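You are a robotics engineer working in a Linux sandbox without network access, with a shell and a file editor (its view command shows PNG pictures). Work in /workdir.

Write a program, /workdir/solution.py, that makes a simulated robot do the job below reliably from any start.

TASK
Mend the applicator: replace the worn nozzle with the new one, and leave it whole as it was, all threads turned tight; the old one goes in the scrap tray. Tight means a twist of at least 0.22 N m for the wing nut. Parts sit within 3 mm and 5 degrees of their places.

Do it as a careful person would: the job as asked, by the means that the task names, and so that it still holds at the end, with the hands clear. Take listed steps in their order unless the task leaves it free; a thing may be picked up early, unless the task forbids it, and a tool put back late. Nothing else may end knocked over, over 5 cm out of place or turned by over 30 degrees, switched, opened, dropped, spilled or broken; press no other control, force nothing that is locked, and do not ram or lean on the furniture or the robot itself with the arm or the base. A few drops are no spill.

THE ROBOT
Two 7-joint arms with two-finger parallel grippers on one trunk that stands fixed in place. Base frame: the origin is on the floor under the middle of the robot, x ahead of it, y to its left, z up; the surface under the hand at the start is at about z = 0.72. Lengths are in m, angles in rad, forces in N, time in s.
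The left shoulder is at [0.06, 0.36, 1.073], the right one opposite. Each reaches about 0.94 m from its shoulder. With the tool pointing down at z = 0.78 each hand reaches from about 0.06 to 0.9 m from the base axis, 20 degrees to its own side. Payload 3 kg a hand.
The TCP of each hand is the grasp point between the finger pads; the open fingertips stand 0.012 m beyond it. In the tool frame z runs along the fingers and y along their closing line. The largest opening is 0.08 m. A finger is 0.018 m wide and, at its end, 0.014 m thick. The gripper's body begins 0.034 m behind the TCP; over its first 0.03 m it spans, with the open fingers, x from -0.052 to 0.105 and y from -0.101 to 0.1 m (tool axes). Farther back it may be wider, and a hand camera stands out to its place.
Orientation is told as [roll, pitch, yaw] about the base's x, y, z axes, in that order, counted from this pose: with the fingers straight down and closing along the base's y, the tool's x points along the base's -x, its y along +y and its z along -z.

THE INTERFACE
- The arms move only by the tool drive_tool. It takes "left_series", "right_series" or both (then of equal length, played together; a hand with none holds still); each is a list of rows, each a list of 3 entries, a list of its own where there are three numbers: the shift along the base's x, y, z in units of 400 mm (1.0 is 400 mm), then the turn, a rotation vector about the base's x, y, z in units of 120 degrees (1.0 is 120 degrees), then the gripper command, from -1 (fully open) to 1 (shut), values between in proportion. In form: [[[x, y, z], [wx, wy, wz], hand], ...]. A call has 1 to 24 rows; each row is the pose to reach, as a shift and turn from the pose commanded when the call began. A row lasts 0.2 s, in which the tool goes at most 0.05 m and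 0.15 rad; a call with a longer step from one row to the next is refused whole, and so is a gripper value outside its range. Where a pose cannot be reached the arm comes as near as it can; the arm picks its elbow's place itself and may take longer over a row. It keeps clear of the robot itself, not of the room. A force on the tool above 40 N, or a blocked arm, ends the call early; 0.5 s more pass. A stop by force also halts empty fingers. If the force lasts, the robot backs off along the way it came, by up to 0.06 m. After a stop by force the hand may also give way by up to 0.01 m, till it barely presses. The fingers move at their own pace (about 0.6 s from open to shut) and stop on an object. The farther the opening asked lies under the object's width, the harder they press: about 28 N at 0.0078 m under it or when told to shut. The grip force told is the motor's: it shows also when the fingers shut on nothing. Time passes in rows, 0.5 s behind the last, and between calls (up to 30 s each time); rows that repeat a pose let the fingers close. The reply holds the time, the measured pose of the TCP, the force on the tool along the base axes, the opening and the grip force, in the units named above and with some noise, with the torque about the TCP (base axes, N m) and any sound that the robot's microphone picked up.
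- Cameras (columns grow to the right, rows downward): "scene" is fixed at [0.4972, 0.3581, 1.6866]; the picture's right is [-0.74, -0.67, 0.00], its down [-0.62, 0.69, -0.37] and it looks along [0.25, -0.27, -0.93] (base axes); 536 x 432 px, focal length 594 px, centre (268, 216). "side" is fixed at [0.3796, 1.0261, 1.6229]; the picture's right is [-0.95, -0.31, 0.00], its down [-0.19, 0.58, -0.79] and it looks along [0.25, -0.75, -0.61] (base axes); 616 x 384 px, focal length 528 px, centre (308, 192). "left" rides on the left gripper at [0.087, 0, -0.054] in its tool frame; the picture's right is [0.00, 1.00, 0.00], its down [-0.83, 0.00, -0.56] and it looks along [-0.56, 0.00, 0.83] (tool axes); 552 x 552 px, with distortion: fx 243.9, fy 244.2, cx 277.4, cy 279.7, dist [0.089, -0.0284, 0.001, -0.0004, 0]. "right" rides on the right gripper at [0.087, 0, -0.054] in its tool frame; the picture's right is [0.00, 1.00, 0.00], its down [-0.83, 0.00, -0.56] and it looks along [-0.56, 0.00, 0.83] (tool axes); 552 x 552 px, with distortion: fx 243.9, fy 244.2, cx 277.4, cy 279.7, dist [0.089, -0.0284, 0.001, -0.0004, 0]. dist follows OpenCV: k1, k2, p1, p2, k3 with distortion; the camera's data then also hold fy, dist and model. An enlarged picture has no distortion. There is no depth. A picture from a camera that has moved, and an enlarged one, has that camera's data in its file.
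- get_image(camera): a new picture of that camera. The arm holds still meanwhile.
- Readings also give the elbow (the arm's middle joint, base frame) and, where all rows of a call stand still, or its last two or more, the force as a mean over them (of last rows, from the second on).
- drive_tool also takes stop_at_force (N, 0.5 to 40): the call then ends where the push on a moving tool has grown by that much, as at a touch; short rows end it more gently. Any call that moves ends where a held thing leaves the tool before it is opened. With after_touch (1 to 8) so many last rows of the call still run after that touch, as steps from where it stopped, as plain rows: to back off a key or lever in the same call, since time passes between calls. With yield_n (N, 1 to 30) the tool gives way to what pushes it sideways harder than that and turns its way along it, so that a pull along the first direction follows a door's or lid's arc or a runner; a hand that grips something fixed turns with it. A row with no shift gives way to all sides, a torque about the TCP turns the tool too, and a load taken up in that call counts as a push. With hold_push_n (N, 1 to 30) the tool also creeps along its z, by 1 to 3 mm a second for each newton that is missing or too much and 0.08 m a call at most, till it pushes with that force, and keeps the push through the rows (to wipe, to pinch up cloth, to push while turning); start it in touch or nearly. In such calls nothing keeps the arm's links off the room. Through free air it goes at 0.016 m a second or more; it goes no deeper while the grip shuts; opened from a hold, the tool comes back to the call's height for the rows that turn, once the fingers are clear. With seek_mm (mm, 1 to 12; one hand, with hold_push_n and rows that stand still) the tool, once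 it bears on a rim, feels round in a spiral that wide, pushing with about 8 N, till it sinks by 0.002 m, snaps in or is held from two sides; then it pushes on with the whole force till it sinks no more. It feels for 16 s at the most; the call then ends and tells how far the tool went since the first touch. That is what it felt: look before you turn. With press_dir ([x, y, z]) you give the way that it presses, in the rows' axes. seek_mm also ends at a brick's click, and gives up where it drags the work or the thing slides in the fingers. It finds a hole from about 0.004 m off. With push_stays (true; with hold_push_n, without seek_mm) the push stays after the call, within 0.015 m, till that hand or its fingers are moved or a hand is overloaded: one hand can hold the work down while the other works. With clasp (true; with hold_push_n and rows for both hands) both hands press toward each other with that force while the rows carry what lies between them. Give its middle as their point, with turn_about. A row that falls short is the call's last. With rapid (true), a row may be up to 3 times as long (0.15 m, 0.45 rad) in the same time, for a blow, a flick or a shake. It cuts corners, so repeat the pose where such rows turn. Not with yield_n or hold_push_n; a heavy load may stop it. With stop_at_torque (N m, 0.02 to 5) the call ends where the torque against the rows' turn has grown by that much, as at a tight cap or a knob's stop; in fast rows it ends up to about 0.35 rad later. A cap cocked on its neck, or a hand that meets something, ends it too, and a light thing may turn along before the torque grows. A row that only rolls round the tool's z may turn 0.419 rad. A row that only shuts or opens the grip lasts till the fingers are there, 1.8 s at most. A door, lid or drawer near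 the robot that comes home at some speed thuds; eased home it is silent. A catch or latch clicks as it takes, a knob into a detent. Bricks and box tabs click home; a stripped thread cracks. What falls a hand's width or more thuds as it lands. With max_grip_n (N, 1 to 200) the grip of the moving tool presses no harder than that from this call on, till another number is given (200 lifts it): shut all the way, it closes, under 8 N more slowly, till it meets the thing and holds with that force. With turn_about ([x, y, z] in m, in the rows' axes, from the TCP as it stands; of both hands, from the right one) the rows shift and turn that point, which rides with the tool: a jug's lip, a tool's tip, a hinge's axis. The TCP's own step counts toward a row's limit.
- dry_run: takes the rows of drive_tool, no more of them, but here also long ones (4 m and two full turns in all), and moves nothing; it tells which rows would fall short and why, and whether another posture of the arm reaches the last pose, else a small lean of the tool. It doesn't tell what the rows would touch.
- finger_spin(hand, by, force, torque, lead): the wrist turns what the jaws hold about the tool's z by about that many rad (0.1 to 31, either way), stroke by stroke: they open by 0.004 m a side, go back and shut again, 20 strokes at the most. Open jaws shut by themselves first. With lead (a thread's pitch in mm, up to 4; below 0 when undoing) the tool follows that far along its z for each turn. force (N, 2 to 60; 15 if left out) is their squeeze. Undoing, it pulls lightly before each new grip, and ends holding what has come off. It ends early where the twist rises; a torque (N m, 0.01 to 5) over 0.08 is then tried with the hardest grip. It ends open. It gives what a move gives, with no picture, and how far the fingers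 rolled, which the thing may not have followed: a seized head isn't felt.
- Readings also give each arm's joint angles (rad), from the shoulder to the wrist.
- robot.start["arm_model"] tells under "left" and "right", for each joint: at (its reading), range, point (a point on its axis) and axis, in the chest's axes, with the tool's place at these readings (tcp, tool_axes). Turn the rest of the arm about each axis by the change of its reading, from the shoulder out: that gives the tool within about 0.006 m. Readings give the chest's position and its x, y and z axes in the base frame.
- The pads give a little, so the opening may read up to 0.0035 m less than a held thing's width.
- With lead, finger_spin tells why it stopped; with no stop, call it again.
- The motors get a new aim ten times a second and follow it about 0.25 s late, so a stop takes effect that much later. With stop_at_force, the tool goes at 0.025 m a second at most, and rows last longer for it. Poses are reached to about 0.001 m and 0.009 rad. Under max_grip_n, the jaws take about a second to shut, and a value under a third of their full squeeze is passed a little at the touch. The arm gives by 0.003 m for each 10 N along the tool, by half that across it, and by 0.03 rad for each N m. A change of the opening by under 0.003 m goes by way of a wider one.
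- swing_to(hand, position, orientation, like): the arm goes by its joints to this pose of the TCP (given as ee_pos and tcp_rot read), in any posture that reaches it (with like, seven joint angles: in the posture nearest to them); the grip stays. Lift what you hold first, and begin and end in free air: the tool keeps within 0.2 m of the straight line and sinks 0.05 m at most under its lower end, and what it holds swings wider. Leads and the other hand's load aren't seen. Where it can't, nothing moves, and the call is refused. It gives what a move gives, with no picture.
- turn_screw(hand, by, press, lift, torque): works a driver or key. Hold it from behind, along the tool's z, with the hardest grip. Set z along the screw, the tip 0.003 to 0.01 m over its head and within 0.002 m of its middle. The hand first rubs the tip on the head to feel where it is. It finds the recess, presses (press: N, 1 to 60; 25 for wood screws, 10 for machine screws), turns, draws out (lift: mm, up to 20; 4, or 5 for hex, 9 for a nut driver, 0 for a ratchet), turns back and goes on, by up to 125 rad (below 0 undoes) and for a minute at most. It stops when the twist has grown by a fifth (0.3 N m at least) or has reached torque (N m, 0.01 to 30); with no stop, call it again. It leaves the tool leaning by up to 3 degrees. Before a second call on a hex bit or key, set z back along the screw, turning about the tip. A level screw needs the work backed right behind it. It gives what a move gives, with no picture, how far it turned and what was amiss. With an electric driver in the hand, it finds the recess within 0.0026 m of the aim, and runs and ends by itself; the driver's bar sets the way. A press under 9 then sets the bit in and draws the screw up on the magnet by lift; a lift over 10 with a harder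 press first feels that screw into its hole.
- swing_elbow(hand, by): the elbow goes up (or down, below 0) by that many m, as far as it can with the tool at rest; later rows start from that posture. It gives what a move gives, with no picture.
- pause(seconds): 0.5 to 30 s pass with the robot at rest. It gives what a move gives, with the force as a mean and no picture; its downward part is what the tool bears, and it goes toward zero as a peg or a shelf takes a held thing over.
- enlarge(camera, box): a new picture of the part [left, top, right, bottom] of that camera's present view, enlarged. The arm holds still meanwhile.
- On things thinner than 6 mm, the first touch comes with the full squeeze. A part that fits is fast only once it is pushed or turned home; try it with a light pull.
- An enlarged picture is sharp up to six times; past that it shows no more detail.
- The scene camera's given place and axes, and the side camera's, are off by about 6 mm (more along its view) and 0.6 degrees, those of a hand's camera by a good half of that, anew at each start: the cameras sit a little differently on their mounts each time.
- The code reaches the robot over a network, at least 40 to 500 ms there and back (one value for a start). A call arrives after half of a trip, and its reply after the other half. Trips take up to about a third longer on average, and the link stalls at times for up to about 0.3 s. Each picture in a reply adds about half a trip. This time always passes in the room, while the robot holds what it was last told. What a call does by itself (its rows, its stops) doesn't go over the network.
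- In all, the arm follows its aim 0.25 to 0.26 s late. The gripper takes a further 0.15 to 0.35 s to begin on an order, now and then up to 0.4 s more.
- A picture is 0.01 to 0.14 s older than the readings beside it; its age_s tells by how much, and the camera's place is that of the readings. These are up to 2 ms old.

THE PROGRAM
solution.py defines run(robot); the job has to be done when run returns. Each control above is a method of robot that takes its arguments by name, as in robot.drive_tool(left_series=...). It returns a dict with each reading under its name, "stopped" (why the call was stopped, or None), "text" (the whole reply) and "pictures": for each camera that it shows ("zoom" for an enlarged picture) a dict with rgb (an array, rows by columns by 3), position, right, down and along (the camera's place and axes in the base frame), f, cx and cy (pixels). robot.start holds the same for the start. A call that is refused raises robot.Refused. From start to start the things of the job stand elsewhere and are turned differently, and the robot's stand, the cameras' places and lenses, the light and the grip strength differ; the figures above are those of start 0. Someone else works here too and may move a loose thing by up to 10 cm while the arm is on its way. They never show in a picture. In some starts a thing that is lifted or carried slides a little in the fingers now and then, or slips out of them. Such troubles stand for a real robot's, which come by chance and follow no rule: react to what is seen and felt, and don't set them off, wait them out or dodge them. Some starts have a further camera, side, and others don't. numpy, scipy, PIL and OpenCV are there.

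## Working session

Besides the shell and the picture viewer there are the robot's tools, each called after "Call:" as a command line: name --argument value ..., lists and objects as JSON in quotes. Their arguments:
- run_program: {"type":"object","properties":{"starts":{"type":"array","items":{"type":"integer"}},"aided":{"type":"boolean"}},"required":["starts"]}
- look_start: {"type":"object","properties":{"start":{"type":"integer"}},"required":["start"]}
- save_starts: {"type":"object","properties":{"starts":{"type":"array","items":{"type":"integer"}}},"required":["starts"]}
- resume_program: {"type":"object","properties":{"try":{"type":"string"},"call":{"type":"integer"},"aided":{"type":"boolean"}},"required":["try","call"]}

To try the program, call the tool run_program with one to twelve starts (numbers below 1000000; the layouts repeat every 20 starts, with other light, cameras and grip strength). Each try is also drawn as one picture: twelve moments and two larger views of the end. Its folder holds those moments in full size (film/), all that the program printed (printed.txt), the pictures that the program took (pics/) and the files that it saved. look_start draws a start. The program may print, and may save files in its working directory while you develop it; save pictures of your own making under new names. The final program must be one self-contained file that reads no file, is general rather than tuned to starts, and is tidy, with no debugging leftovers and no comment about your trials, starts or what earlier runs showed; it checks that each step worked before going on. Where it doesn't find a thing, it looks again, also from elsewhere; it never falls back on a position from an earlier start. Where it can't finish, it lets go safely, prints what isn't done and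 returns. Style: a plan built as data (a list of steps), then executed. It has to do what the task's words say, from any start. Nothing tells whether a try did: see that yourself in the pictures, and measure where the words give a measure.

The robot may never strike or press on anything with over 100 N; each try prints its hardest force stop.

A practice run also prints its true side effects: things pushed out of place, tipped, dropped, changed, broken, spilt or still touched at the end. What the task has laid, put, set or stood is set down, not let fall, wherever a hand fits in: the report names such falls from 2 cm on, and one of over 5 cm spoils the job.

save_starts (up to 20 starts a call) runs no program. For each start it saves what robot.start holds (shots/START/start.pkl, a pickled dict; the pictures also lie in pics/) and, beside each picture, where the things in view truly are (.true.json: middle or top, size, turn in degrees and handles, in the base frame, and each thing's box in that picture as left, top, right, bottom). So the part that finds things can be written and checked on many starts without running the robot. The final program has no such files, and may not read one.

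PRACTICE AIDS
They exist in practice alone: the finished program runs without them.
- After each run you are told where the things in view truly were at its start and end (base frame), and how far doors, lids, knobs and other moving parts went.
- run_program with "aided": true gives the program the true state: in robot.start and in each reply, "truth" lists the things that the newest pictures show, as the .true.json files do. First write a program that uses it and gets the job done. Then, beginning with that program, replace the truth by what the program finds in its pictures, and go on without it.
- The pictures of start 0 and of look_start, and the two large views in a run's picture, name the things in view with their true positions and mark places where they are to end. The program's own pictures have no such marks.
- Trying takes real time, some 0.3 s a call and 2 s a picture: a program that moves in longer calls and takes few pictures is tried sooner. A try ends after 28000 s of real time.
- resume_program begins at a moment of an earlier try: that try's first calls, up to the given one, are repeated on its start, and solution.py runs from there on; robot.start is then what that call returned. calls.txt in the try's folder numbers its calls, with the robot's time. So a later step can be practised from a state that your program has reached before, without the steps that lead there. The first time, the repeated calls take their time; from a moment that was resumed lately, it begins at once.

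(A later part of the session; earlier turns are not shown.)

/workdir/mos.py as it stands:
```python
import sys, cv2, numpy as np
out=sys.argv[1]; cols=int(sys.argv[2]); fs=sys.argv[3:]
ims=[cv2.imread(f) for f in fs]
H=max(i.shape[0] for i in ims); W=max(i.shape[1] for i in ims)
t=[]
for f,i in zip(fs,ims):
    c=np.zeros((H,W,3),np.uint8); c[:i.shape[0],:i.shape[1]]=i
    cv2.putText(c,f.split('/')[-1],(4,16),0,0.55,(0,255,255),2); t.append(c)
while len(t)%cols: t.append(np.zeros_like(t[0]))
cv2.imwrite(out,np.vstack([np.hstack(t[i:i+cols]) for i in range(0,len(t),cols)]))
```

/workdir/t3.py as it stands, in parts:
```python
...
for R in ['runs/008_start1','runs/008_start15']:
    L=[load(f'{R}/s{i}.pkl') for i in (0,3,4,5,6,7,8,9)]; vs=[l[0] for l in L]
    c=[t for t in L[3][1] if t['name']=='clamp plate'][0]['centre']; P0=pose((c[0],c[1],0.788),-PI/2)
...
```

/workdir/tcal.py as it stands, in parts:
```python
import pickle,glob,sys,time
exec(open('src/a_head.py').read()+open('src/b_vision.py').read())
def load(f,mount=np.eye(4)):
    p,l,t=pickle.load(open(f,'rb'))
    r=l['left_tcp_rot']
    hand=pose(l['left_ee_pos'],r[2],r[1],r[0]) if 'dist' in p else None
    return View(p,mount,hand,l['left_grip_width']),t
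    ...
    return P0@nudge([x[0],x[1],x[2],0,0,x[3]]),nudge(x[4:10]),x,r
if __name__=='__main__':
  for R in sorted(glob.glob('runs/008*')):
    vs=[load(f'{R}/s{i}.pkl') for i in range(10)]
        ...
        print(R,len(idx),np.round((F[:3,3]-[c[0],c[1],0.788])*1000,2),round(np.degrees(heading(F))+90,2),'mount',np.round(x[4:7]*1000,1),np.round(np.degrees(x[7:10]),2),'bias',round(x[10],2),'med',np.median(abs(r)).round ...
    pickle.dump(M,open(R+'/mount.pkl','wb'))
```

```bash
cd /workdir && python mos.py view/m1.png 3 runs/002_start0/a2z.png runs/005_start0/{e2z,e7z,f1z}.png runs/010_start0/a.png runs/007_start0/n.png && cat exp6.py && python - <<'EOF'
import pickle,numpy as np
for s in (0,1,5,9,14):
    d=pickle.load(open(f'/workdir/shots/{s}/start.pkl','rb'))
    print(s,d['chest position'],d['chest axes'],[j['point'] for j in d['arm_model']['left']['joints']][1] if 'joints' in d['arm_model']['left'] else d['arm_model']['left'].keys(), d['left_ee_pos'],d['left_tcp_rot'],d['right_ee_pos'],list(d['pictures']))
print(d.keys()); print(d['arm_model']['left'])
EOF
```

```text
Z=np.array([0,0,1.0]); P=np.pi
def nut(h,robot,xy,N,off,crack):
    h.go((*xy,0.88),(0,0,0),g=0); h.go((*xy,0.78),(0,0,0)); h.pic('n'); 
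    c,yw,_=min(h.tr('wing nut'),key=lambda t:np.hypot(t[0][0]-xy[0],t[0][1]-xy[1])); y=np.radians(yw)
    h.go((*c[:2],0.77),(0,0,y)); h.go((*c[:2],0.739),(0,0,y),step=0.005,stop_at_force=4); h.width(0); h.show('grip','wing nut')
    h.rel((0,0,0.12)); h.go(N+Z*0.86,(0,0,P/2)); h.go(N+off+Z*0.84,(0,0,P/2),hold=2); h.pic('g8'); h.show('above','wing nut')
    h.rel((0,0,-0.02),step=0.001,stop_at_force=3); h.show('touch','wing nut')
    h.rel((0,0,0),hold=3,hold_push_n=5,seek_mm=5); h.show('seek','wing nut')
    z=h.pos()[2]
    h.go(N+Z*(z-0.0005),(0,0,P/2),hold=2); h.show('centred','wing nut')
    for k in range(15):
        h.rel((0,0,-0.0006),(0,0,-P),rstep=0.2,stop_at_torque=0.12); h.show(f'turn{k}','wing nut')
        if h.last['stopped']: break
        z-=0.000625
        h.width(0.034); h.go(N+Z*(z+0.026),(0,0,-P/2)); h.rel((0,0,0),(0,0,P),rstep=0.4); h.go(N+Z*z,(0,0,P/2),step=0.01,hold=1); h.width(0)
    for i in range(30):
        h.last=robot.pause(seconds=1); h.show('pause','wing nut')
        if abs(h.last['left_wrist_torque'][2])>0.35 and not crack: break
        if h.last['left_tcp_rot'][2]<-2.5: break
        h.rel((0,0,0),(0,0,-0.08)); 
        if 'crack' in h.last['text']: h.show('CRACK')
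    print(h.tr('clamp plate'))
    h.width(0.034); h.rel((0,0,0.06))
def run(robot):
    h=H(robot); r=H(robot,'right')
    r.go((0.4,-0.45,1.05))
    C=np.array([0.735,0.25,0])
    h.go((0.615,0.141,0.87),(0,0,0),g=-0.5); h.show('a','new nozzle'); h.go((0.615,0.141,0.82),(0,0,0)); h.show('b','new nozzle')
    c=h.tr('new nozzle')[0][0]; h.go((*c[:2],0.82)); h.show('c','new nozzle'); h.pic('g00')
    h.go((*c[:2],0.754),(0,0,0),step=0.005,stop_at_force=4); h.width(0); h.show('grip','new nozzle')
    h.rel((0,0,0.11)); h.pic('g0'); h.go(C+Z*0.86); h.go(C+Z*0.825+[0.002,0.002,0]); h.pic('g1'); h.show('above','new nozzle')
    h.rel((0,0,-0.025),step=0.002,stop_at_force=4); h.show('touch','new nozzle'); h.pic('g2')
    h.rel((0,0,0),hold=3,hold_push_n=6,seek_mm=6); h.show('seek','new nozzle')
    h.width(0.055); h.rel((0,0,0.08)); h.pic('g3'); h.show('up','new nozzle')
    h.go((0.618,0.031,0.88),(0,0,P/2),g=-0.8); h.go((0.618,0.031,0.78),(0,0,P/2)); h.pic('g4');  h.show('above','clamp plate')
    h.go((0.618,0.031,0.735),(0,0,P/2),step=0.005,stop_at_force=4); h.width(0); h.show('grip','clamp plate')
    h.rel((0,0,0.13)); h.go(C+Z*0.865,(0,0,P/2)); h.go(C+Z*0.85+[0.002,0,0],(0,0,P/2+0.02)); h.pic('g5'); h.show('above','clamp plate')
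    h.rel((0,0,-0.052),step=0.003,stop_at_force=4); h.show('touch','clamp plate'); h.pic('g6')
    h.rel((0,0,0),hold=3,hold_push_n=6,seek_mm=4); h.show('seek','clamp plate')
    h.width(0.07); h.rel((0,0,0.08)); h.pic('g7'); h.show('up','clamp plate')
    nut(h,robot,(0.59,0.301),np.array([0.735,0.306,0]),np.array([0.002,0.002,0]),False)
    nut(h,robot,(0.59,0.24),np.array([0.735,0.194,0]),np.array([0.0,0.0,0]),True)
0 [0.0, -0.0, 1.0729] [[1.0, -0.0004, 0.0], [0.0004, 1.0, 0.0], [0.0, 0.0, 1.0]] dict_keys(['at', 'range', 'point', 'axis', 'slides', 'tcp', 'tool_axes']) [0.4637, 0.3666, 1.0265] [0.0, 0.0, 0.0] [0.479, -0.0773, 1.055] ['scene', 'right', 'left', 'side']
1 [0.0001, -0.0, 1.0732] [[1.0, 0.0, 0.0], [0.0, 1.0, 0.0], [0.0, 0.0, 1.0]] dict_keys(['at', 'range', 'point', 'axis', 'slides', 'tcp', 'tool_axes']) [0.4208, 0.3652, 1.0404] [0.0, 0.0, 0.0] [0.5298, -0.096, 1.0427] ['scene', 'right', 'left', 'side']
5 [0.0, 0.0, 1.0729] [[1.0, -0.0004, 0.0], [0.0004, 1.0, 0.0], [0.0, 0.0, 1.0]] dict_keys(['at', 'range', 'point', 'axis', 'slides', 'tcp', 'tool_axes']) [0.5705, 0.2949, 1.0388] [0.0, 0.0, -0.002] [0.6111, -0.1298, 1.0758] ['scene', 'right', 'left', 'side']
9 [0.0002, -0.0001, 1.0731] [[1.0, -0.0004, 0.0], [0.0004, 1.0, 0.0], [0.0, 0.0, 1.0]] dict_keys(['at', 'range', 'point', 'axis', 'slides', 'tcp', 'tool_axes']) [0.4078, 0.3474, 1.0511] [0.0, 0.0, 0.0] [0.5148, -0.13, 1.053] ['scene', 'right', 'left', 'side']
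14 [0.0002, 0.0, 1.0729] [[1.0, 0.0, 0.0], [0.0, 1.0, 0.0], [0.0, 0.0, 1.0]] dict_keys(['at', 'range', 'point', 'axis', 'slides', 'tcp', 'tool_axes']) [0.5716, 0.359, 1.0458] [0.0, 0.0, 0.0] [0.6184, -0.1383, 1.0435] ['scene', 'right', 'left', 'side']
dict_keys(['stopped', 'text', 'time_s', 'left_ee_pos', 'left_tcp_rot', 'left_wrist_force', 'left_wrist_torque', 'left_grip_width', 'left_grip_force', 'left_joint angles', 'left_elbow', 'right_ee_pos', 'right_tcp_rot', 'right_wrist_force', 'right_wrist_torque', 'right_grip_width', 'right_grip_force', 'right_joint angles', 'right_elbow', 'chest position', 'chest axes', 'pictures', 'arm_model'])
{'at': [0.00384, -0.07871, -0.00157, 2.23071, -0.00017, 0.98978, 0.00227], 'range': [[-2.86234, 2.86234], [-1.72788, 1.72788], [-2.86234, 2.86234], [0.10472, 3.03687], [-2.86234, 2.86234], [-0.57596, 3.12414], [-3.64774, 2.07694]], 'point': [[0.06, 0.36, 0.0], [0.06, 0.36, 0.0], [0.0351, 0.3601, 0.315], [0.1174, 0.3599, 0.3215], [0.4836, 0.3591, 0.1797], [0.4836, 0.3591, 0.1797], [0.5716, 0.3589, 0.0727]], 'axis': [[0.0, 0.0, -1.0], [0.0039, 1.0, 0.0], [0.0787, -0.0003, -0.9969], [0.0023, 1.0, -0.0001], [-0.8359, 0.002, 0.5489], [0.0024, 1.0, 0.0], [0.0, 0.0, 1.0]], 'slides': [False, False, False, False, False, False, False], 'tcp': [0.5716, 0.3589, -0.0273], 'tool_axes': [[-1.0, 0.0001, 0.0], [0.0001, 1.0, 0.0], [0.0, 0.0, -1.0]]}
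```

View /workdir/view/m1.png

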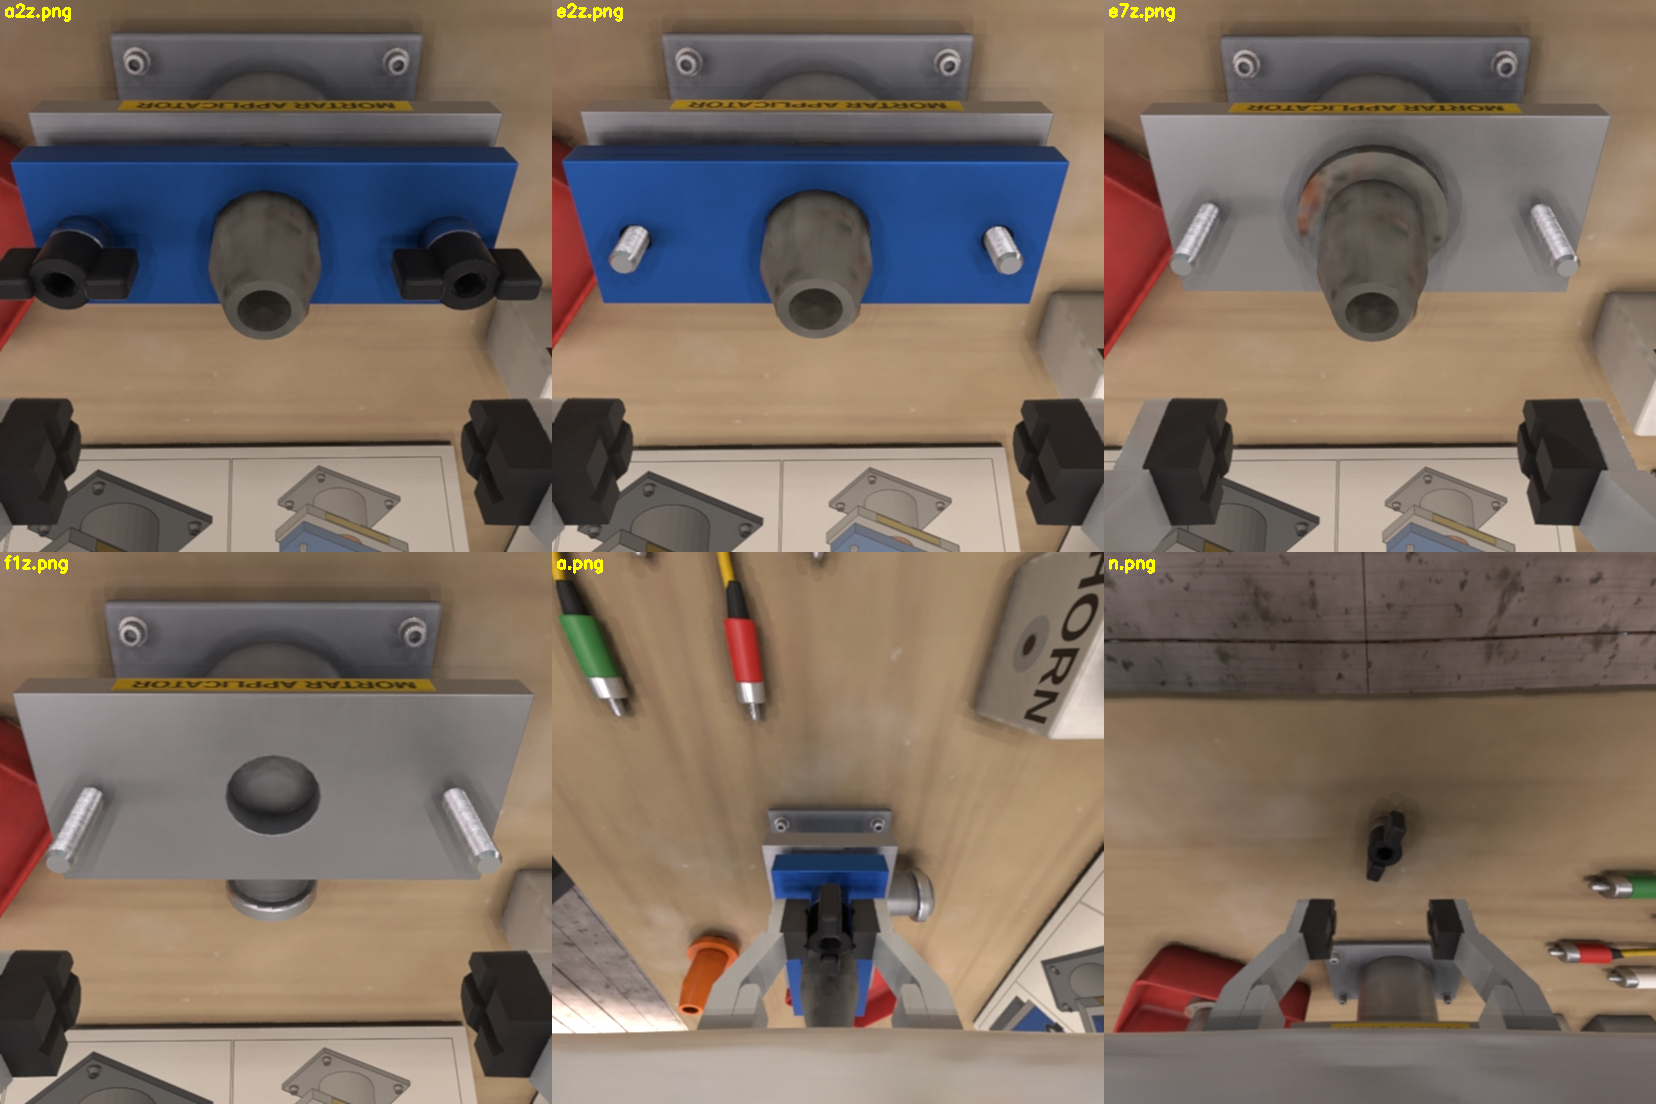

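```bash
cd /workdir && cat > src/a_head.py <<'EOF'
"""Replace the worn nozzle of the mortar applicator and put the old one in the scrap tray.

The left hand does the work. Its camera is calibrated on the blue clamp plate; every part is
found by fitting its outline to the pictures, and every move is checked against a height map
of the bench. PLAN, at the end of the file, lists the steps.
"""
from dataclasses import dataclass
from typing import NamedTuple

import cv2
import numpy as np
from scipy import ndimage
from scipy.optimize import least_squares
from scipy.spatial.transform import Rotation

PI = np.pi
UP = np.array([0.0, 0.0, 1.0])
inv = np.linalg.inv


class Trouble(Exception):
    """A step could not be carried out."""


# ---------------------------------------------------------------- poses and shapes

def pose(at=(0, 0, 0), yaw=0.0, pitch=0.0, roll=0.0):
    """A 4x4 pose, turned about the base's x, y and z in that order."""
    frame = np.eye(4)
    frame[:3, :3] = Rotation.from_euler('xyz', [roll, pitch, yaw]).as_matrix()
    frame[:3, 3] = at
    return frame


def nudge(change):
    """The pose for a shift (first three numbers) and a rotation vector (last three)."""
    frame = np.eye(4)
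    frame[:3, :3] = cv2.Rodrigues(np.array(change[3:6], float))[0]
    frame[:3, 3] = change[:3]
    return frame


def shifted(frame, by):
    frame = frame.copy()
    frame[:3, 3] += by
    return frame


def carry(frame, points):
    return np.asarray(points) @ frame[:3, :3].T + frame[:3, 3]


def heading(frame):
    """The yaw of a frame, taken from its y axis (for the hand: the closing line)."""
    return float(np.arctan2(-frame[0, 1], frame[1, 1]))


def lean(frame):
    """The angle between a frame's z axis and the vertical."""
    return float(np.arccos(np.clip(frame[2, 2], -1, 1)))


def wrap(angle, period=2 * PI):
    return (angle + period / 2) % period - period / 2


def apart(a, b):
    """The level distance between two poses."""
    return float(np.linalg.norm(a[:2, 3] - b[:2, 3]))


def box(xs, ys, zs):
    return np.array([(x, y, z) for x in xs for y in ys for z in zs], float)


def turned(*profile, centre=(0.0, 0.0)):
    """The corners of a convex turned body given by (z, radius) pairs."""
    angles = np.linspace(0, 2 * PI, 28, endpoint=False)
    return np.array([(centre[0] + r * np.cos(a), centre[1] + r * np.sin(a), z)
                     for z, r in profile for a in angles])


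def rounded_box(half_x, half_y, radius, zs):
    return np.vstack([turned(*[(z, radius) for z in zs], centre=(sx * (half_x - radius), sy * (half_y - radius)))
                      for sx in (-1, 1) for sy in (-1, 1)])


# A shape is a list of convex pieces. Its frame stands on the middle of its underside, with x
# along the plate's length or the nut's wings.
PLATE = [box((-0.072, 0.072), (-0.026, 0.026), (0, 0.012))]
NOZZLE = [turned((0, 0.0135), (0.009, 0.0135)),
          turned((0.009, 0.025), (0.015, 0.025)),
          turned((0.015, 0.016), (0.041, 0.016), (0.061, 0.0105))]
NUT = [turned((0, 0.009), (0.022, 0.009)),
       box((-0.019, 0.019), (-0.0035, 0.0035), (0.010, 0.026))]
TRAY = [rounded_box(0.060, 0.065, 0.010, (0, 0.030))]
EOF
cat > src/b_vision.py <<'EOF'


# ---------------------------------------------------------------- pictures

# Each rule is above zero on pixels of its colour; the picture is scaled to a mean tone of 150.
COLOURS = {
    'blue': lambda r, g, b: b - 1.55 * r - 8,
    'orange': lambda r, g, b: np.minimum(np.minimum(0.40 * r - b, 0.66 * r - g), (g - b) - 0.08 * r) - 3,
    'red': lambda r, g, b: np.minimum(0.60 * r - g, 0.10 * r - (g - b)) - 2,
    'black': lambda r, g, b: 62 - np.maximum(np.maximum(r, g), b),
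    'grey': lambda r, g, b: np.minimum(np.minimum(b - 0.74 * r, 1.03 * r - b), 135 - r),
}


def finger_pieces(opening):
    """The two fingers in the hand's frame (origin at the TCP, z back toward the wrist)."""
    gap = opening / 2
    finger = np.vstack([box((-0.009, 0.009), (gap, gap + 0.014), (-0.012, 0.009)),
                        box((-0.011, 0.011), (gap + 0.004, gap + 0.026), (0.036,))])
    return [finger, finger * [1, -1, 1]]


def camera_frame(picture):
    """The pose that a picture gives for its camera."""
    axes = np.column_stack([picture[name] for name in ('right', 'down', 'along')])
    frame = pose(picture['position'])
    frame[:3, :3] = Rotation.from_matrix(axes).as_matrix()
    return frame


def widened(mask, pixels):
    return cv2.dilate(mask.astype(np.uint8), cv2.getStructuringElement(cv2.MORPH_ELLIPSE, (2 * pixels + 1,) * 2)) > 0


class View:
    """One picture of the hand camera, and what can be measured in it."""

    def __init__(self, picture, mount, correction, opening):
        self.sharp = picture['rgb'].astype(np.float32)
        self.sharp *= 150 / np.percentile(self.sharp[::4, ::4].max(2), 60)
        self.rgb = cv2.GaussianBlur(self.sharp, (0, 0), 0.8)
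        self.size = self.rgb.shape[:2]
        self.focal = np.array([picture['f'], picture.get('fy', picture['f'])])
        self.centre = np.array([picture['cx'], picture['cy']]) - 0.5
        self.dist = np.array(picture.get('dist', np.zeros(5)), float)
        self.told = camera_frame(picture)
        self.hand, self.opening = self.told @ inv(mount), opening
        self.masks = {}
        self.correct(correction)

    def correct(self, correction):
        """Apply the camera's correction and mark the pixels that the hand itself hides."""
        self.camera = self.told @ correction
        self.blind = np.ones(self.size, bool)
        self.blind[3:-3, 3:-3] = False
        self.blind |= widened(self.draw(finger_pieces(self.opening), self.hand), 4)
        self.blind[int(self.project(carry(self.hand, [(-0.028, 0, 0.031)]))[0, 1]):] = True

    def project(self, points):
        local = (np.asarray(points) - self.camera[:3, 3]) @ self.camera[:3, :3]
        x, y = (local[:, :2] / np.maximum(local[:, 2:], 1e-3)).T
        k1, k2, p1, p2, k3 = self.dist
        r2 = np.minimum(x * x + y * y, 2.8)
        radial = 1 + r2 * (k1 + r2 * (k2 + r2 * k3))
        bent = np.column_stack([x * radial + 2 * p1 * x * y + p2 * (r2 + 2 * x * x),
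                                y * radial + p1 * (r2 + 2 * y * y) + 2 * p2 * x * y])
        return np.clip(bent * self.focal + self.centre, -5000, 5000)

    def straighten(self, pixels):
        """Pixels as points on the ideal image plane at distance 1."""
        matrix = np.array([[self.focal[0], 0, self.centre[0]], [0, self.focal[1], self.centre[1]], [0, 0, 1]])
        return cv2.undistortPoints(np.array(pixels, float).reshape(-1, 1, 2), matrix, self.dist).reshape(-1, 2)

    def on_level(self, pixel, z):
        """Where the ray through a pixel meets the level z."""
        ray = self.camera[:3, :3] @ np.append(self.straighten([pixel])[0], 1)
        return self.camera[:3, 3] + ray * (z - self.camera[2, 3]) / min(ray[2], -0.05)

    def draw(self, shape, frame=np.eye(4)):
        """The pixels that a shape covers."""
        canvas = np.zeros(self.size, np.uint8)
        for piece in shape:
            hull = cv2.convexHull(self.project(carry(frame, piece)).astype(np.float32))
            cv2.fillConvexPoly(canvas, np.round(hull * 16).astype(np.int32), 1, shift=4)
        return canvas > 0

    def mask(self, colour):
        """The pixels of a colour, without specks."""
        if colour not in self.masks:
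            found = (COLOURS[colour](*np.moveaxis(self.rgb, 2, 0)) > 0).astype(np.uint8)
            found = cv2.morphologyEx(found, cv2.MORPH_CLOSE, np.ones((3, 3)))
            self.masks[colour] = cv2.morphologyEx(found, cv2.MORPH_OPEN, np.ones((3, 3))) > 0
        return self.masks[colour] & ~self.blind

    def edge(self, region, unsure, most=200):
        """Straightened points on a region's outer border, each where the colour is halfway across."""
        contours = [c[:, 0] for c in cv2.findContours(region.astype(np.uint8), cv2.RETR_EXTERNAL,
                                                      cv2.CHAIN_APPROX_NONE)[0] if len(c) >= 12]
        if not contours:
            return np.zeros((0, 2))
        points = np.vstack(contours)
        along = np.vstack([np.roll(c, -3, axis=0) - np.roll(c, 3, axis=0) for c in contours])
        keep = np.flatnonzero(~widened(unsure, 2)[points[:, 1], points[:, 0]] & along.any(1))
        if len(keep) < 8:
            return np.zeros((0, 2))
        keep = keep[::1 + len(keep) // most]
        outward = along[keep, ::-1] * [-1, 1] / np.linalg.norm(along[keep], axis=1, keepdims=True)
        points = points[keep] + 0.5 * outward
        steps = np.linspace(-2.5, 2.5, 11)
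        for _ in range(2):
            across = (points[:, None] + steps[:, None] * outward[:, None]).astype(np.float32)
            profile = cv2.remap(self.sharp, across[..., 0], across[..., 1], cv2.INTER_LINEAR)
            contrast = profile[:, :1] - profile[:, -1:]
            share = ((profile - profile[:, -1:]) * contrast).sum(2) / ((contrast ** 2).sum(2) + 1)
            width = (share[:, 1:] + share[:, :-1]).sum(1) / 2 * (steps[1] - steps[0])
            points += np.clip(steps[0] + width, -1.2, 1.2)[:, None] * outward
        return self.straighten(points)

    def gaps(self, edge, shape, frame, camera=None):
        """How far, in pixels, straightened edge points lie outside a shape's outline."""
        camera = self.camera if camera is None else camera
        least = np.full(len(edge), np.inf)
        for piece in shape:
            local = (carry(frame, piece) - camera[:3, 3]) @ camera[:3, :3]
            flat = local[:, :2] / np.maximum(local[:, 2:], 5e-3)
            hull = flat[cv2.convexHull(flat.astype(np.float32), returnPoints=False)[:, 0]]
            sides = np.roll(hull, -1, axis=0) - hull
            normals = sides[:, ::-1] * [1, -1] / (np.linalg.norm(sides, axis=1, keepdims=True) + 1e-12)
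            least = np.minimum(least, (edge @ normals.T - (hull * normals).sum(1)).max(1))
        return least * self.focal[0]
EOF
cat > tv.py <<'EOF'
import pickle,glob,sys,time,re
exec(open('src/a_head.py').read()+open('src/b_vision.py').read())
def told_mount(s):
    d=pickle.load(open(f'shots/{s%20 if s<20 else s}/start.pkl','rb')); r=d['left_tcp_rot']
    return inv(pose(d['left_ee_pos'],r[2],r[1],r[0]))@camera_frame(d['pictures']['left'])
def load(f,corr=np.eye(4)):
    p,l,t=pickle.load(open(f,'rb')); s=int(re.search(r'start(\d+)',f).group(1))
    return View(p,told_mount(s),corr,l['left_grip_width']),t
def calib(views,P0,fixz=False):
    edges=[]
    for v in views:
        near=widened(v.draw(PLATE,P0),14)
        edges.append(v.edge(v.mask('blue')&near,v.blind|~near,300))
    def res(x):
        F=P0@nudge([x[0],x[1],0 if fixz else x[2],0,0,x[3]]); M=nudge(x[4:10])
        return np.concatenate([v.gaps(e,PLATE,F,v.told@M)-x[10] for v,e in zip(views,edges)]+[x[4:7]/0.005,x[7:10]/0.008])
    x=np.zeros(11); sc=[1e-3]*3+[1e-2]+[1e-3]*3+[4e-3]*3+[1]
    for fs in (4,1,0.4):
        x=least_squares(res,x,loss='cauchy',f_scale=fs,x_scale=sc,max_nfev=30).x
    r=res(x)
    return P0@nudge([x[0],x[1],0 if fixz else x[2],0,0,x[3]]),nudge(x[4:10]),x,r
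def overlay(v,cols=('blue','orange','red','black','grey')):
    im=np.clip(v.sharp,0,255)*0.55
    C={'blue':(0,120,255),'orange':(255,255,0),'red':(255,0,255),'black':(0,255,0),'grey':(0,255,255)}
    for c in cols: m=v.mask(c); im[m]=im[m]*0.6+0.6*np.array(C[c])
    im[v.blind]=im[v.blind]*1.2+[40,0,0]
    return np.clip(im,0,255).astype(np.uint8)[:,:,::-1]
def mosaic(ims,cols,out):
    ims=list(ims)
    while len(ims)%cols: ims.append(np.zeros_like(ims[0]))
    cv2.imwrite(out,np.vstack([np.hstack(ims[i:i+cols]) for i in range(0,len(ims),cols)]))
if __name__=='__main__':
  ims=[]
  for R in sorted(glob.glob('runs/008*')):
    vs=[load(f'{R}/s{i}.pkl') for i in range(10)]
    c=[t for t in vs[5][1] if t['name']=='clamp plate'][0]['centre']
    P0=pose((c[0]+0.002,c[1]-0.002,0.788),-PI/2)
    for idx in ([0,3,4,5,6,7,8,9],[0,1,4,5,8],[4,5,8]):
        t0=time.time()
        F,M,x,r=calib([vs[i][0] for i in idx],P0,True)
        print(R,len(idx),np.round((F[:3,3]-[c[0],c[1],0.788])*1000,2),round(np.degrees(heading(F))+90,2),'mount',np.round(x[4:7]*1000,1),np.round(np.degrees(x[7:10]),2),'bias',round(x[10],2),'med',np.median(abs(r)).round(2),'in',(abs(r)<1).mean().round(2),round(time.time()-t0,1))
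        if len(idx)==8: pickle.dump(M,open(R+'/mount.pkl','wb')); M8=M
    v=vs[5][0]; v.correct(M8); ims.append(overlay(v))
  mosaic(ims,3,'view/m1.png')
EOF
python tv.py
```

```text
runs/008_start1 8 [-0.16 -1.07  0.  ] 0.23 mount [-0.6  2.2 -0.5] [-0.09 -0.17 -0.33] bias 0.08 med 0.43 in 0.6 0.6
runs/008_start1 5 [-0.18 -0.92  0.  ] 0.01 mount [-0.9  1.8 -1.2] [-0.2  -0.06 -0.05] bias 0.21 med 0.39 in 0.62 0.3
runs/008_start1 3 [-0.17 -0.79  0.  ] -0.13 mount [-0.9  1.5 -2.1] [-0.32 -0.05  0.09] bias 0.5 med 0.32 in 0.65 0.2
runs/008_start10 8 [ 0.33 -0.48  0.  ] 0.07 mount [-3.3  0.1 -2. ] [-0.65 -0.16 -0.49] bias -0.09 med 0.44 in 0.59 0.5
runs/008_start10 5 [ 0.37 -0.52  0.  ] -0.04 mount [-3.3  0.  -2. ] [-0.71 -0.17 -0.37] bias -0.1 med 0.34 in 0.57 0.4
runs/008_start10 3 [ 0.35 -0.45  0.  ] 0.62 mount [-3.8 -1.5 -5.8] [-1.3   0.01 -1.04] bias 0.91 med 0.36 in 0.6 0.3
runs/008_start13 8 [-0.08 -0.49  0.  ] 0.03 mount [ 1.4 -2.5 -0.1] [-0.42  0.06 -0.37] bias 0.01 med 0.68 in 0.55 0.5
runs/008_start13 5 [-0.17 -0.4   0.  ] -0.03 mount [ 1.2 -3.1 -0.9] [-0.55  0.11 -0.28] bias 0.16 med 0.56 in 0.55 0.4
runs/008_start13 3 [-0.18 -1.23  0.  ] -0.36 mount [ 1.6 -4.1 -3.5] [-0.91 -0.02  0.01] bias 0.82 med 0.56 in 0.54 0.2
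runs/008_start15 8 [-0.31  1.13  0.  ] 0.24 mount [-3.   3.1  0.2] [ 0.02 -0.33 -0.56] bias -0.11 med 0.49 in 0.59 0.5
runs/008_start15 5 [-0.32  1.26  0.  ] -0.01 mount [-3.2  2.5 -0.2] [-0.13 -0.27 -0.26] bias -0.08 med 0.33 in 0.58 0.4
runs/008_start15 3 [-0.31  1.02  0.  ] -0.15 mount [-3.7  2.4 -1.9] [-0.21 -0.14 -0.03] bias 0.43 med 0.31 in 0.63 0.2
runs/008_start16 8 [0.06 0.33 0.  ] -0.12 mount [-3.8  2.4 -1.5] [-0.17 -0.01  0.17] bias -0.06 med 0.51 in 0.58 0.6
runs/008_start16 5 [-0.03  0.48  0.  ] -0.01 mount [-4.   2.  -2.2] [-0.24  0.04  0.08] bias 0.05 med 0.42 in 0.61 0.3
runs/008_start16 3 [-0.02  0.53  0.  ] -0.02 mount [-3.7  1.9 -3.1] [-0.32 -0.05  0.05] bias 0.36 med 0.28 in 0.63 0.2
runs/008_start8 8 [ 0.64 -0.    0.  ] 0.06 mount [-1.3 -0.4 -5.7] [-0.02 -0.4   0.21] bias -0.02 med 0.41 in 0.6 0.5
runs/008_start8 5 [0.58 0.13 0.  ] 0.04 mount [-1.3 -0.7 -6.5] [-0.1  -0.41  0.22] bias 0.15 med 0.4 in 0.6 0.3
runs/008_start8 3 [0.6  0.21 0.  ] 0.27 mount [-1.2 -0.5 -7.4] [-0.07 -0.44 -0.04] bias 0.42 med 0.28 in 0.62 0.2
```

View /workdir/view/m1.png

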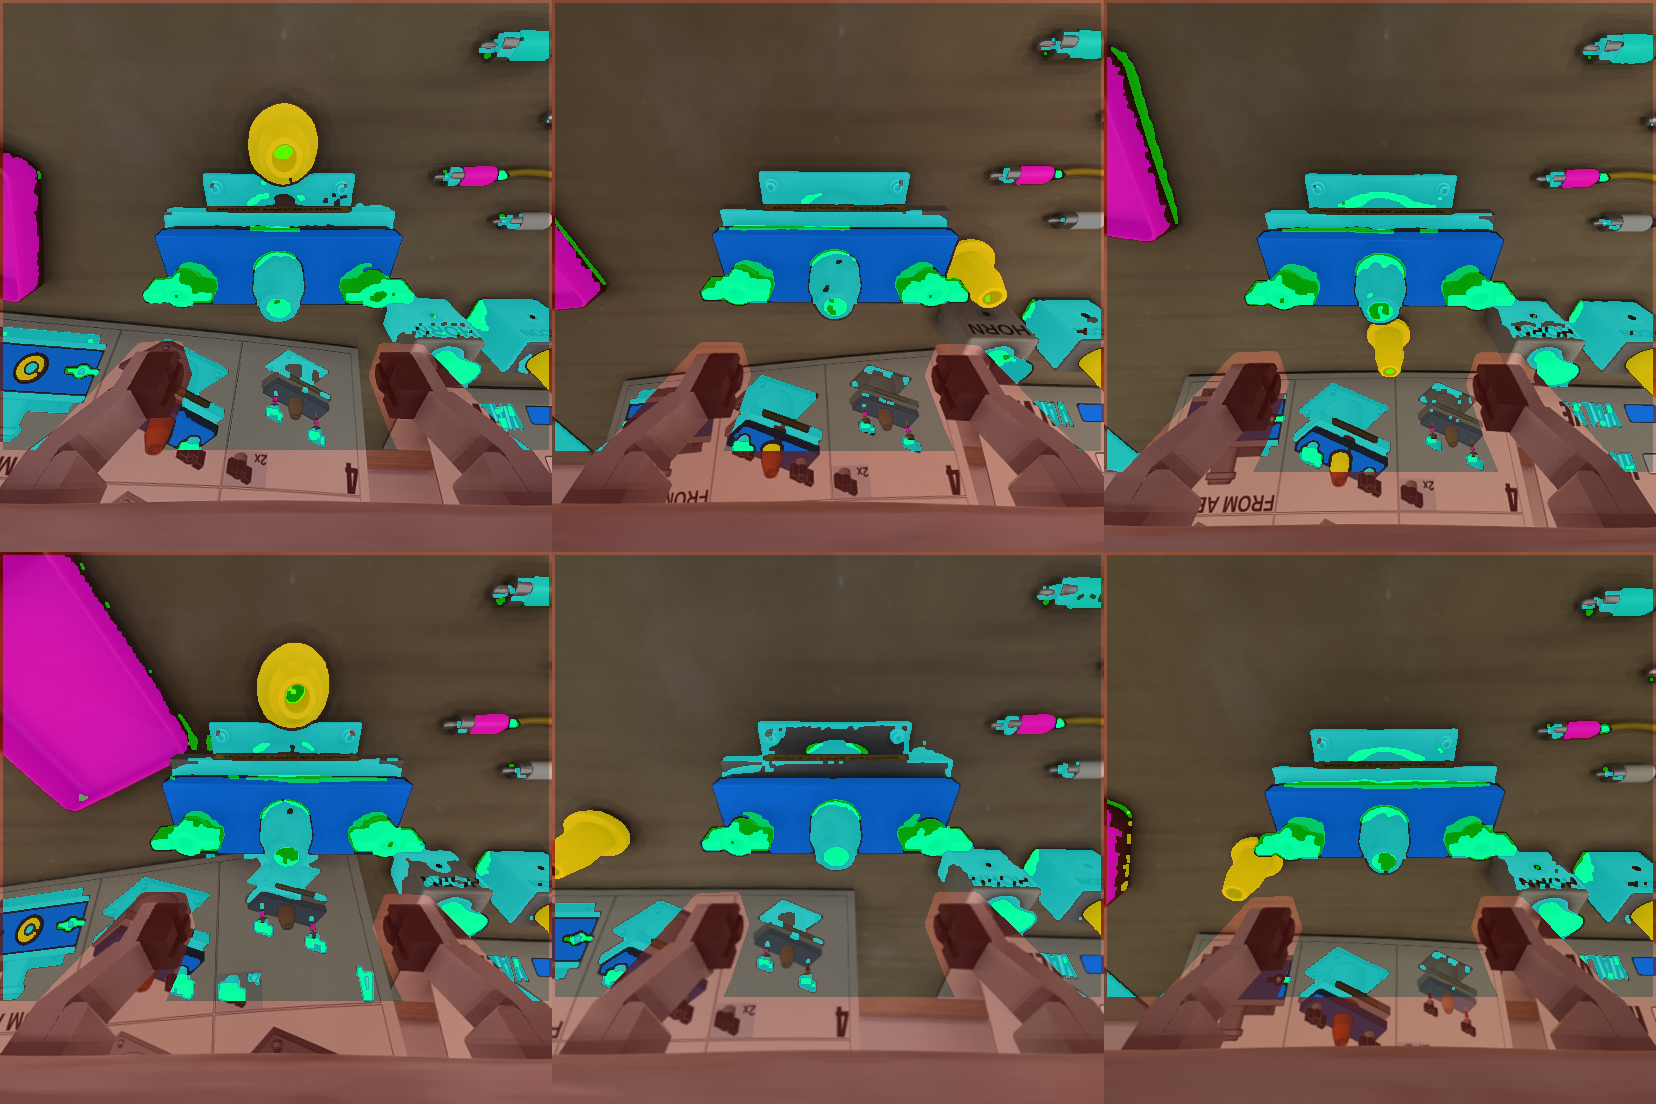

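```bash
cd /workdir && sed -i 's/\[(-0.028, 0, 0.031)\]/[(-0.017, 0, 0.033)]/' src/b_vision.py && cat > tdim.py <<'EOF'
from tv import *
def tr(t,n): return [x for x in t if x['name']==n]
# nozzle
data=[];nd=[];td=[]
for R in sorted(glob.glob('runs/008*')):
    M=pickle.load(open(R+'/mount.pkl','rb'))
    vs=[load(f'{R}/{i}.pkl',M) for i in ['s0','s1','s3','s4','s5','s6','s7','s8','nz','s2']]
    n=[tr(t,'new nozzle') for v,t in vs if tr(t,'new nozzle')][0][0]['centre']
    F=pose((n[0],n[1],0.72)); E=[]
    for v,t in vs[:9]:
        near=widened(v.draw(NOZZLE,F),8); e=v.edge(v.mask('orange')&near,v.blind|~near)
        if len(e): E.append((v,e))
    data.append((F,E))
    for nt in tr(vs[4][1],'wing nut'):
        c=nt['centre']; F=pose((c[0],c[1],0.8),-PI/2); E=[]
        for v,t in vs[3:8]:
            near=widened(v.draw(NUT,F),8); e=v.edge(v.mask('black')&near,v.blind|~near)
            if len(e): E.append((v,e))
        nd.append((F,E))
    n=[tr(t,'scrap') for v,t in vs if tr(t,'scrap')][0][0]; F=pose((*n['top'][:2],0.72),np.radians(n['yaw'])); E=[]
    for v,t in vs:
        near=widened(v.draw(TRAY,F),8); e=v.edge(v.mask('red')&near,v.blind|~near)
        if len(e): E.append((v,e))
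    td.append((F,E))
def fitdims(data,mk,p0):
    k=len(p0)
    def res(x):
        S=mk(x[:k]/1000)
        return np.concatenate([v.gaps(e,S,shifted(F,[x[k+2*i]/1000,x[k+2*i+1]/1000,0])) for i,(F,E) in enumerate(data) for v,e in E]+[(x[:k]-p0)*0.5])
    x=np.r_[p0,np.zeros(2*len(data))]
    for fs in (2,0.6): x=least_squares(res,x,loss='cauchy',f_scale=fs,max_nfev=15,diff_step=None).x
    print(np.round(x[:k],1),np.round(x[k:],1),np.median(abs(res(x))))
    return mk(x[:k]/1000)
S1=fitdims(data,lambda p:[turned((0,p[0]),(p[1],p[0])),turned((p[1],p[2]),(p[3],p[2])),turned((p[3],p[4]),(p[5],p[4]),(p[7],p[6]))],np.array([13.5,9,25,15,16,41,10.5,61]))
S2=fitdims(nd,lambda p:[turned((p[0],p[1]),(p[2],p[1])),box((-p[3],p[3]),(-p[4],p[4]),(p[5],p[6]))],np.array([5,9,24,19,3.5,10,26]))
S3=fitdims(td,lambda p:[rounded_box(p[0],p[1],p[2],(p[3],p[4]))],np.array([60,65,10,0,30.]))
ims=[]
for S,D in ((S1,data),(S2,nd),(S3,td)):
    for F,E in D[:4]:
      for v,e in (E[-1],E[len(E)//2]):
        m=v.draw(S,F); r,c=np.nonzero(m); h=max(np.ptp(r),np.ptp(c))//2+12; r0,c0=int(r.mean()),int(c.mean())
        im=np.pad(np.clip(v.sharp,0,255).astype(np.uint8),((300,300),(300,300),(0,0)))[300+r0-h:300+r0+h,300+c0-h:300+c0+h,::-1]
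        im=cv2.resize(im,(200,200),interpolation=cv2.INTER_CUBIC)
        for pc in S:
            p=(v.project(carry(F,pc))-[c0-h,r0-h]+0.5)*200/(2*h)-0.5
            cv2.polylines(im,[np.round(cv2.convexHull(p.astype(np.float32))).astype(np.int32)],True,(0,255,0),1)
        ims.append(im)
mosaic(ims,8,'view/m1.png')
EOF
python tdim.py
```

```text
[13.  10.6 24.8 15.8 15.7 42.2 10.3 60.4] [-0.7 -1.1 -0.   0.3  0.1  0.2 -0.7  0.7 -0.8  1.3  0.3  0.2] 0.46888994577446197
[-0.7  8.9 23.3 18.3  3.7  9.9 25.3] [-0.3 -0.7  0.2 -0.9  0.4 -0.5  0.5 -0.5  0.  -0.5  0.  -0.5 -0.3  1.1
  0.   1.   0.3  0.6  0.1  0.3  0.6  0.1  0.8 -0.2] 0.5037032219894741
[59.  63.6  7.9 11.1 29.4] [ 0.3 -1.3  0.6  1.   0.1 -0.5 -0.1  1.  -0.5  1.2  0.2 -5.4] 0.821321689523169
```

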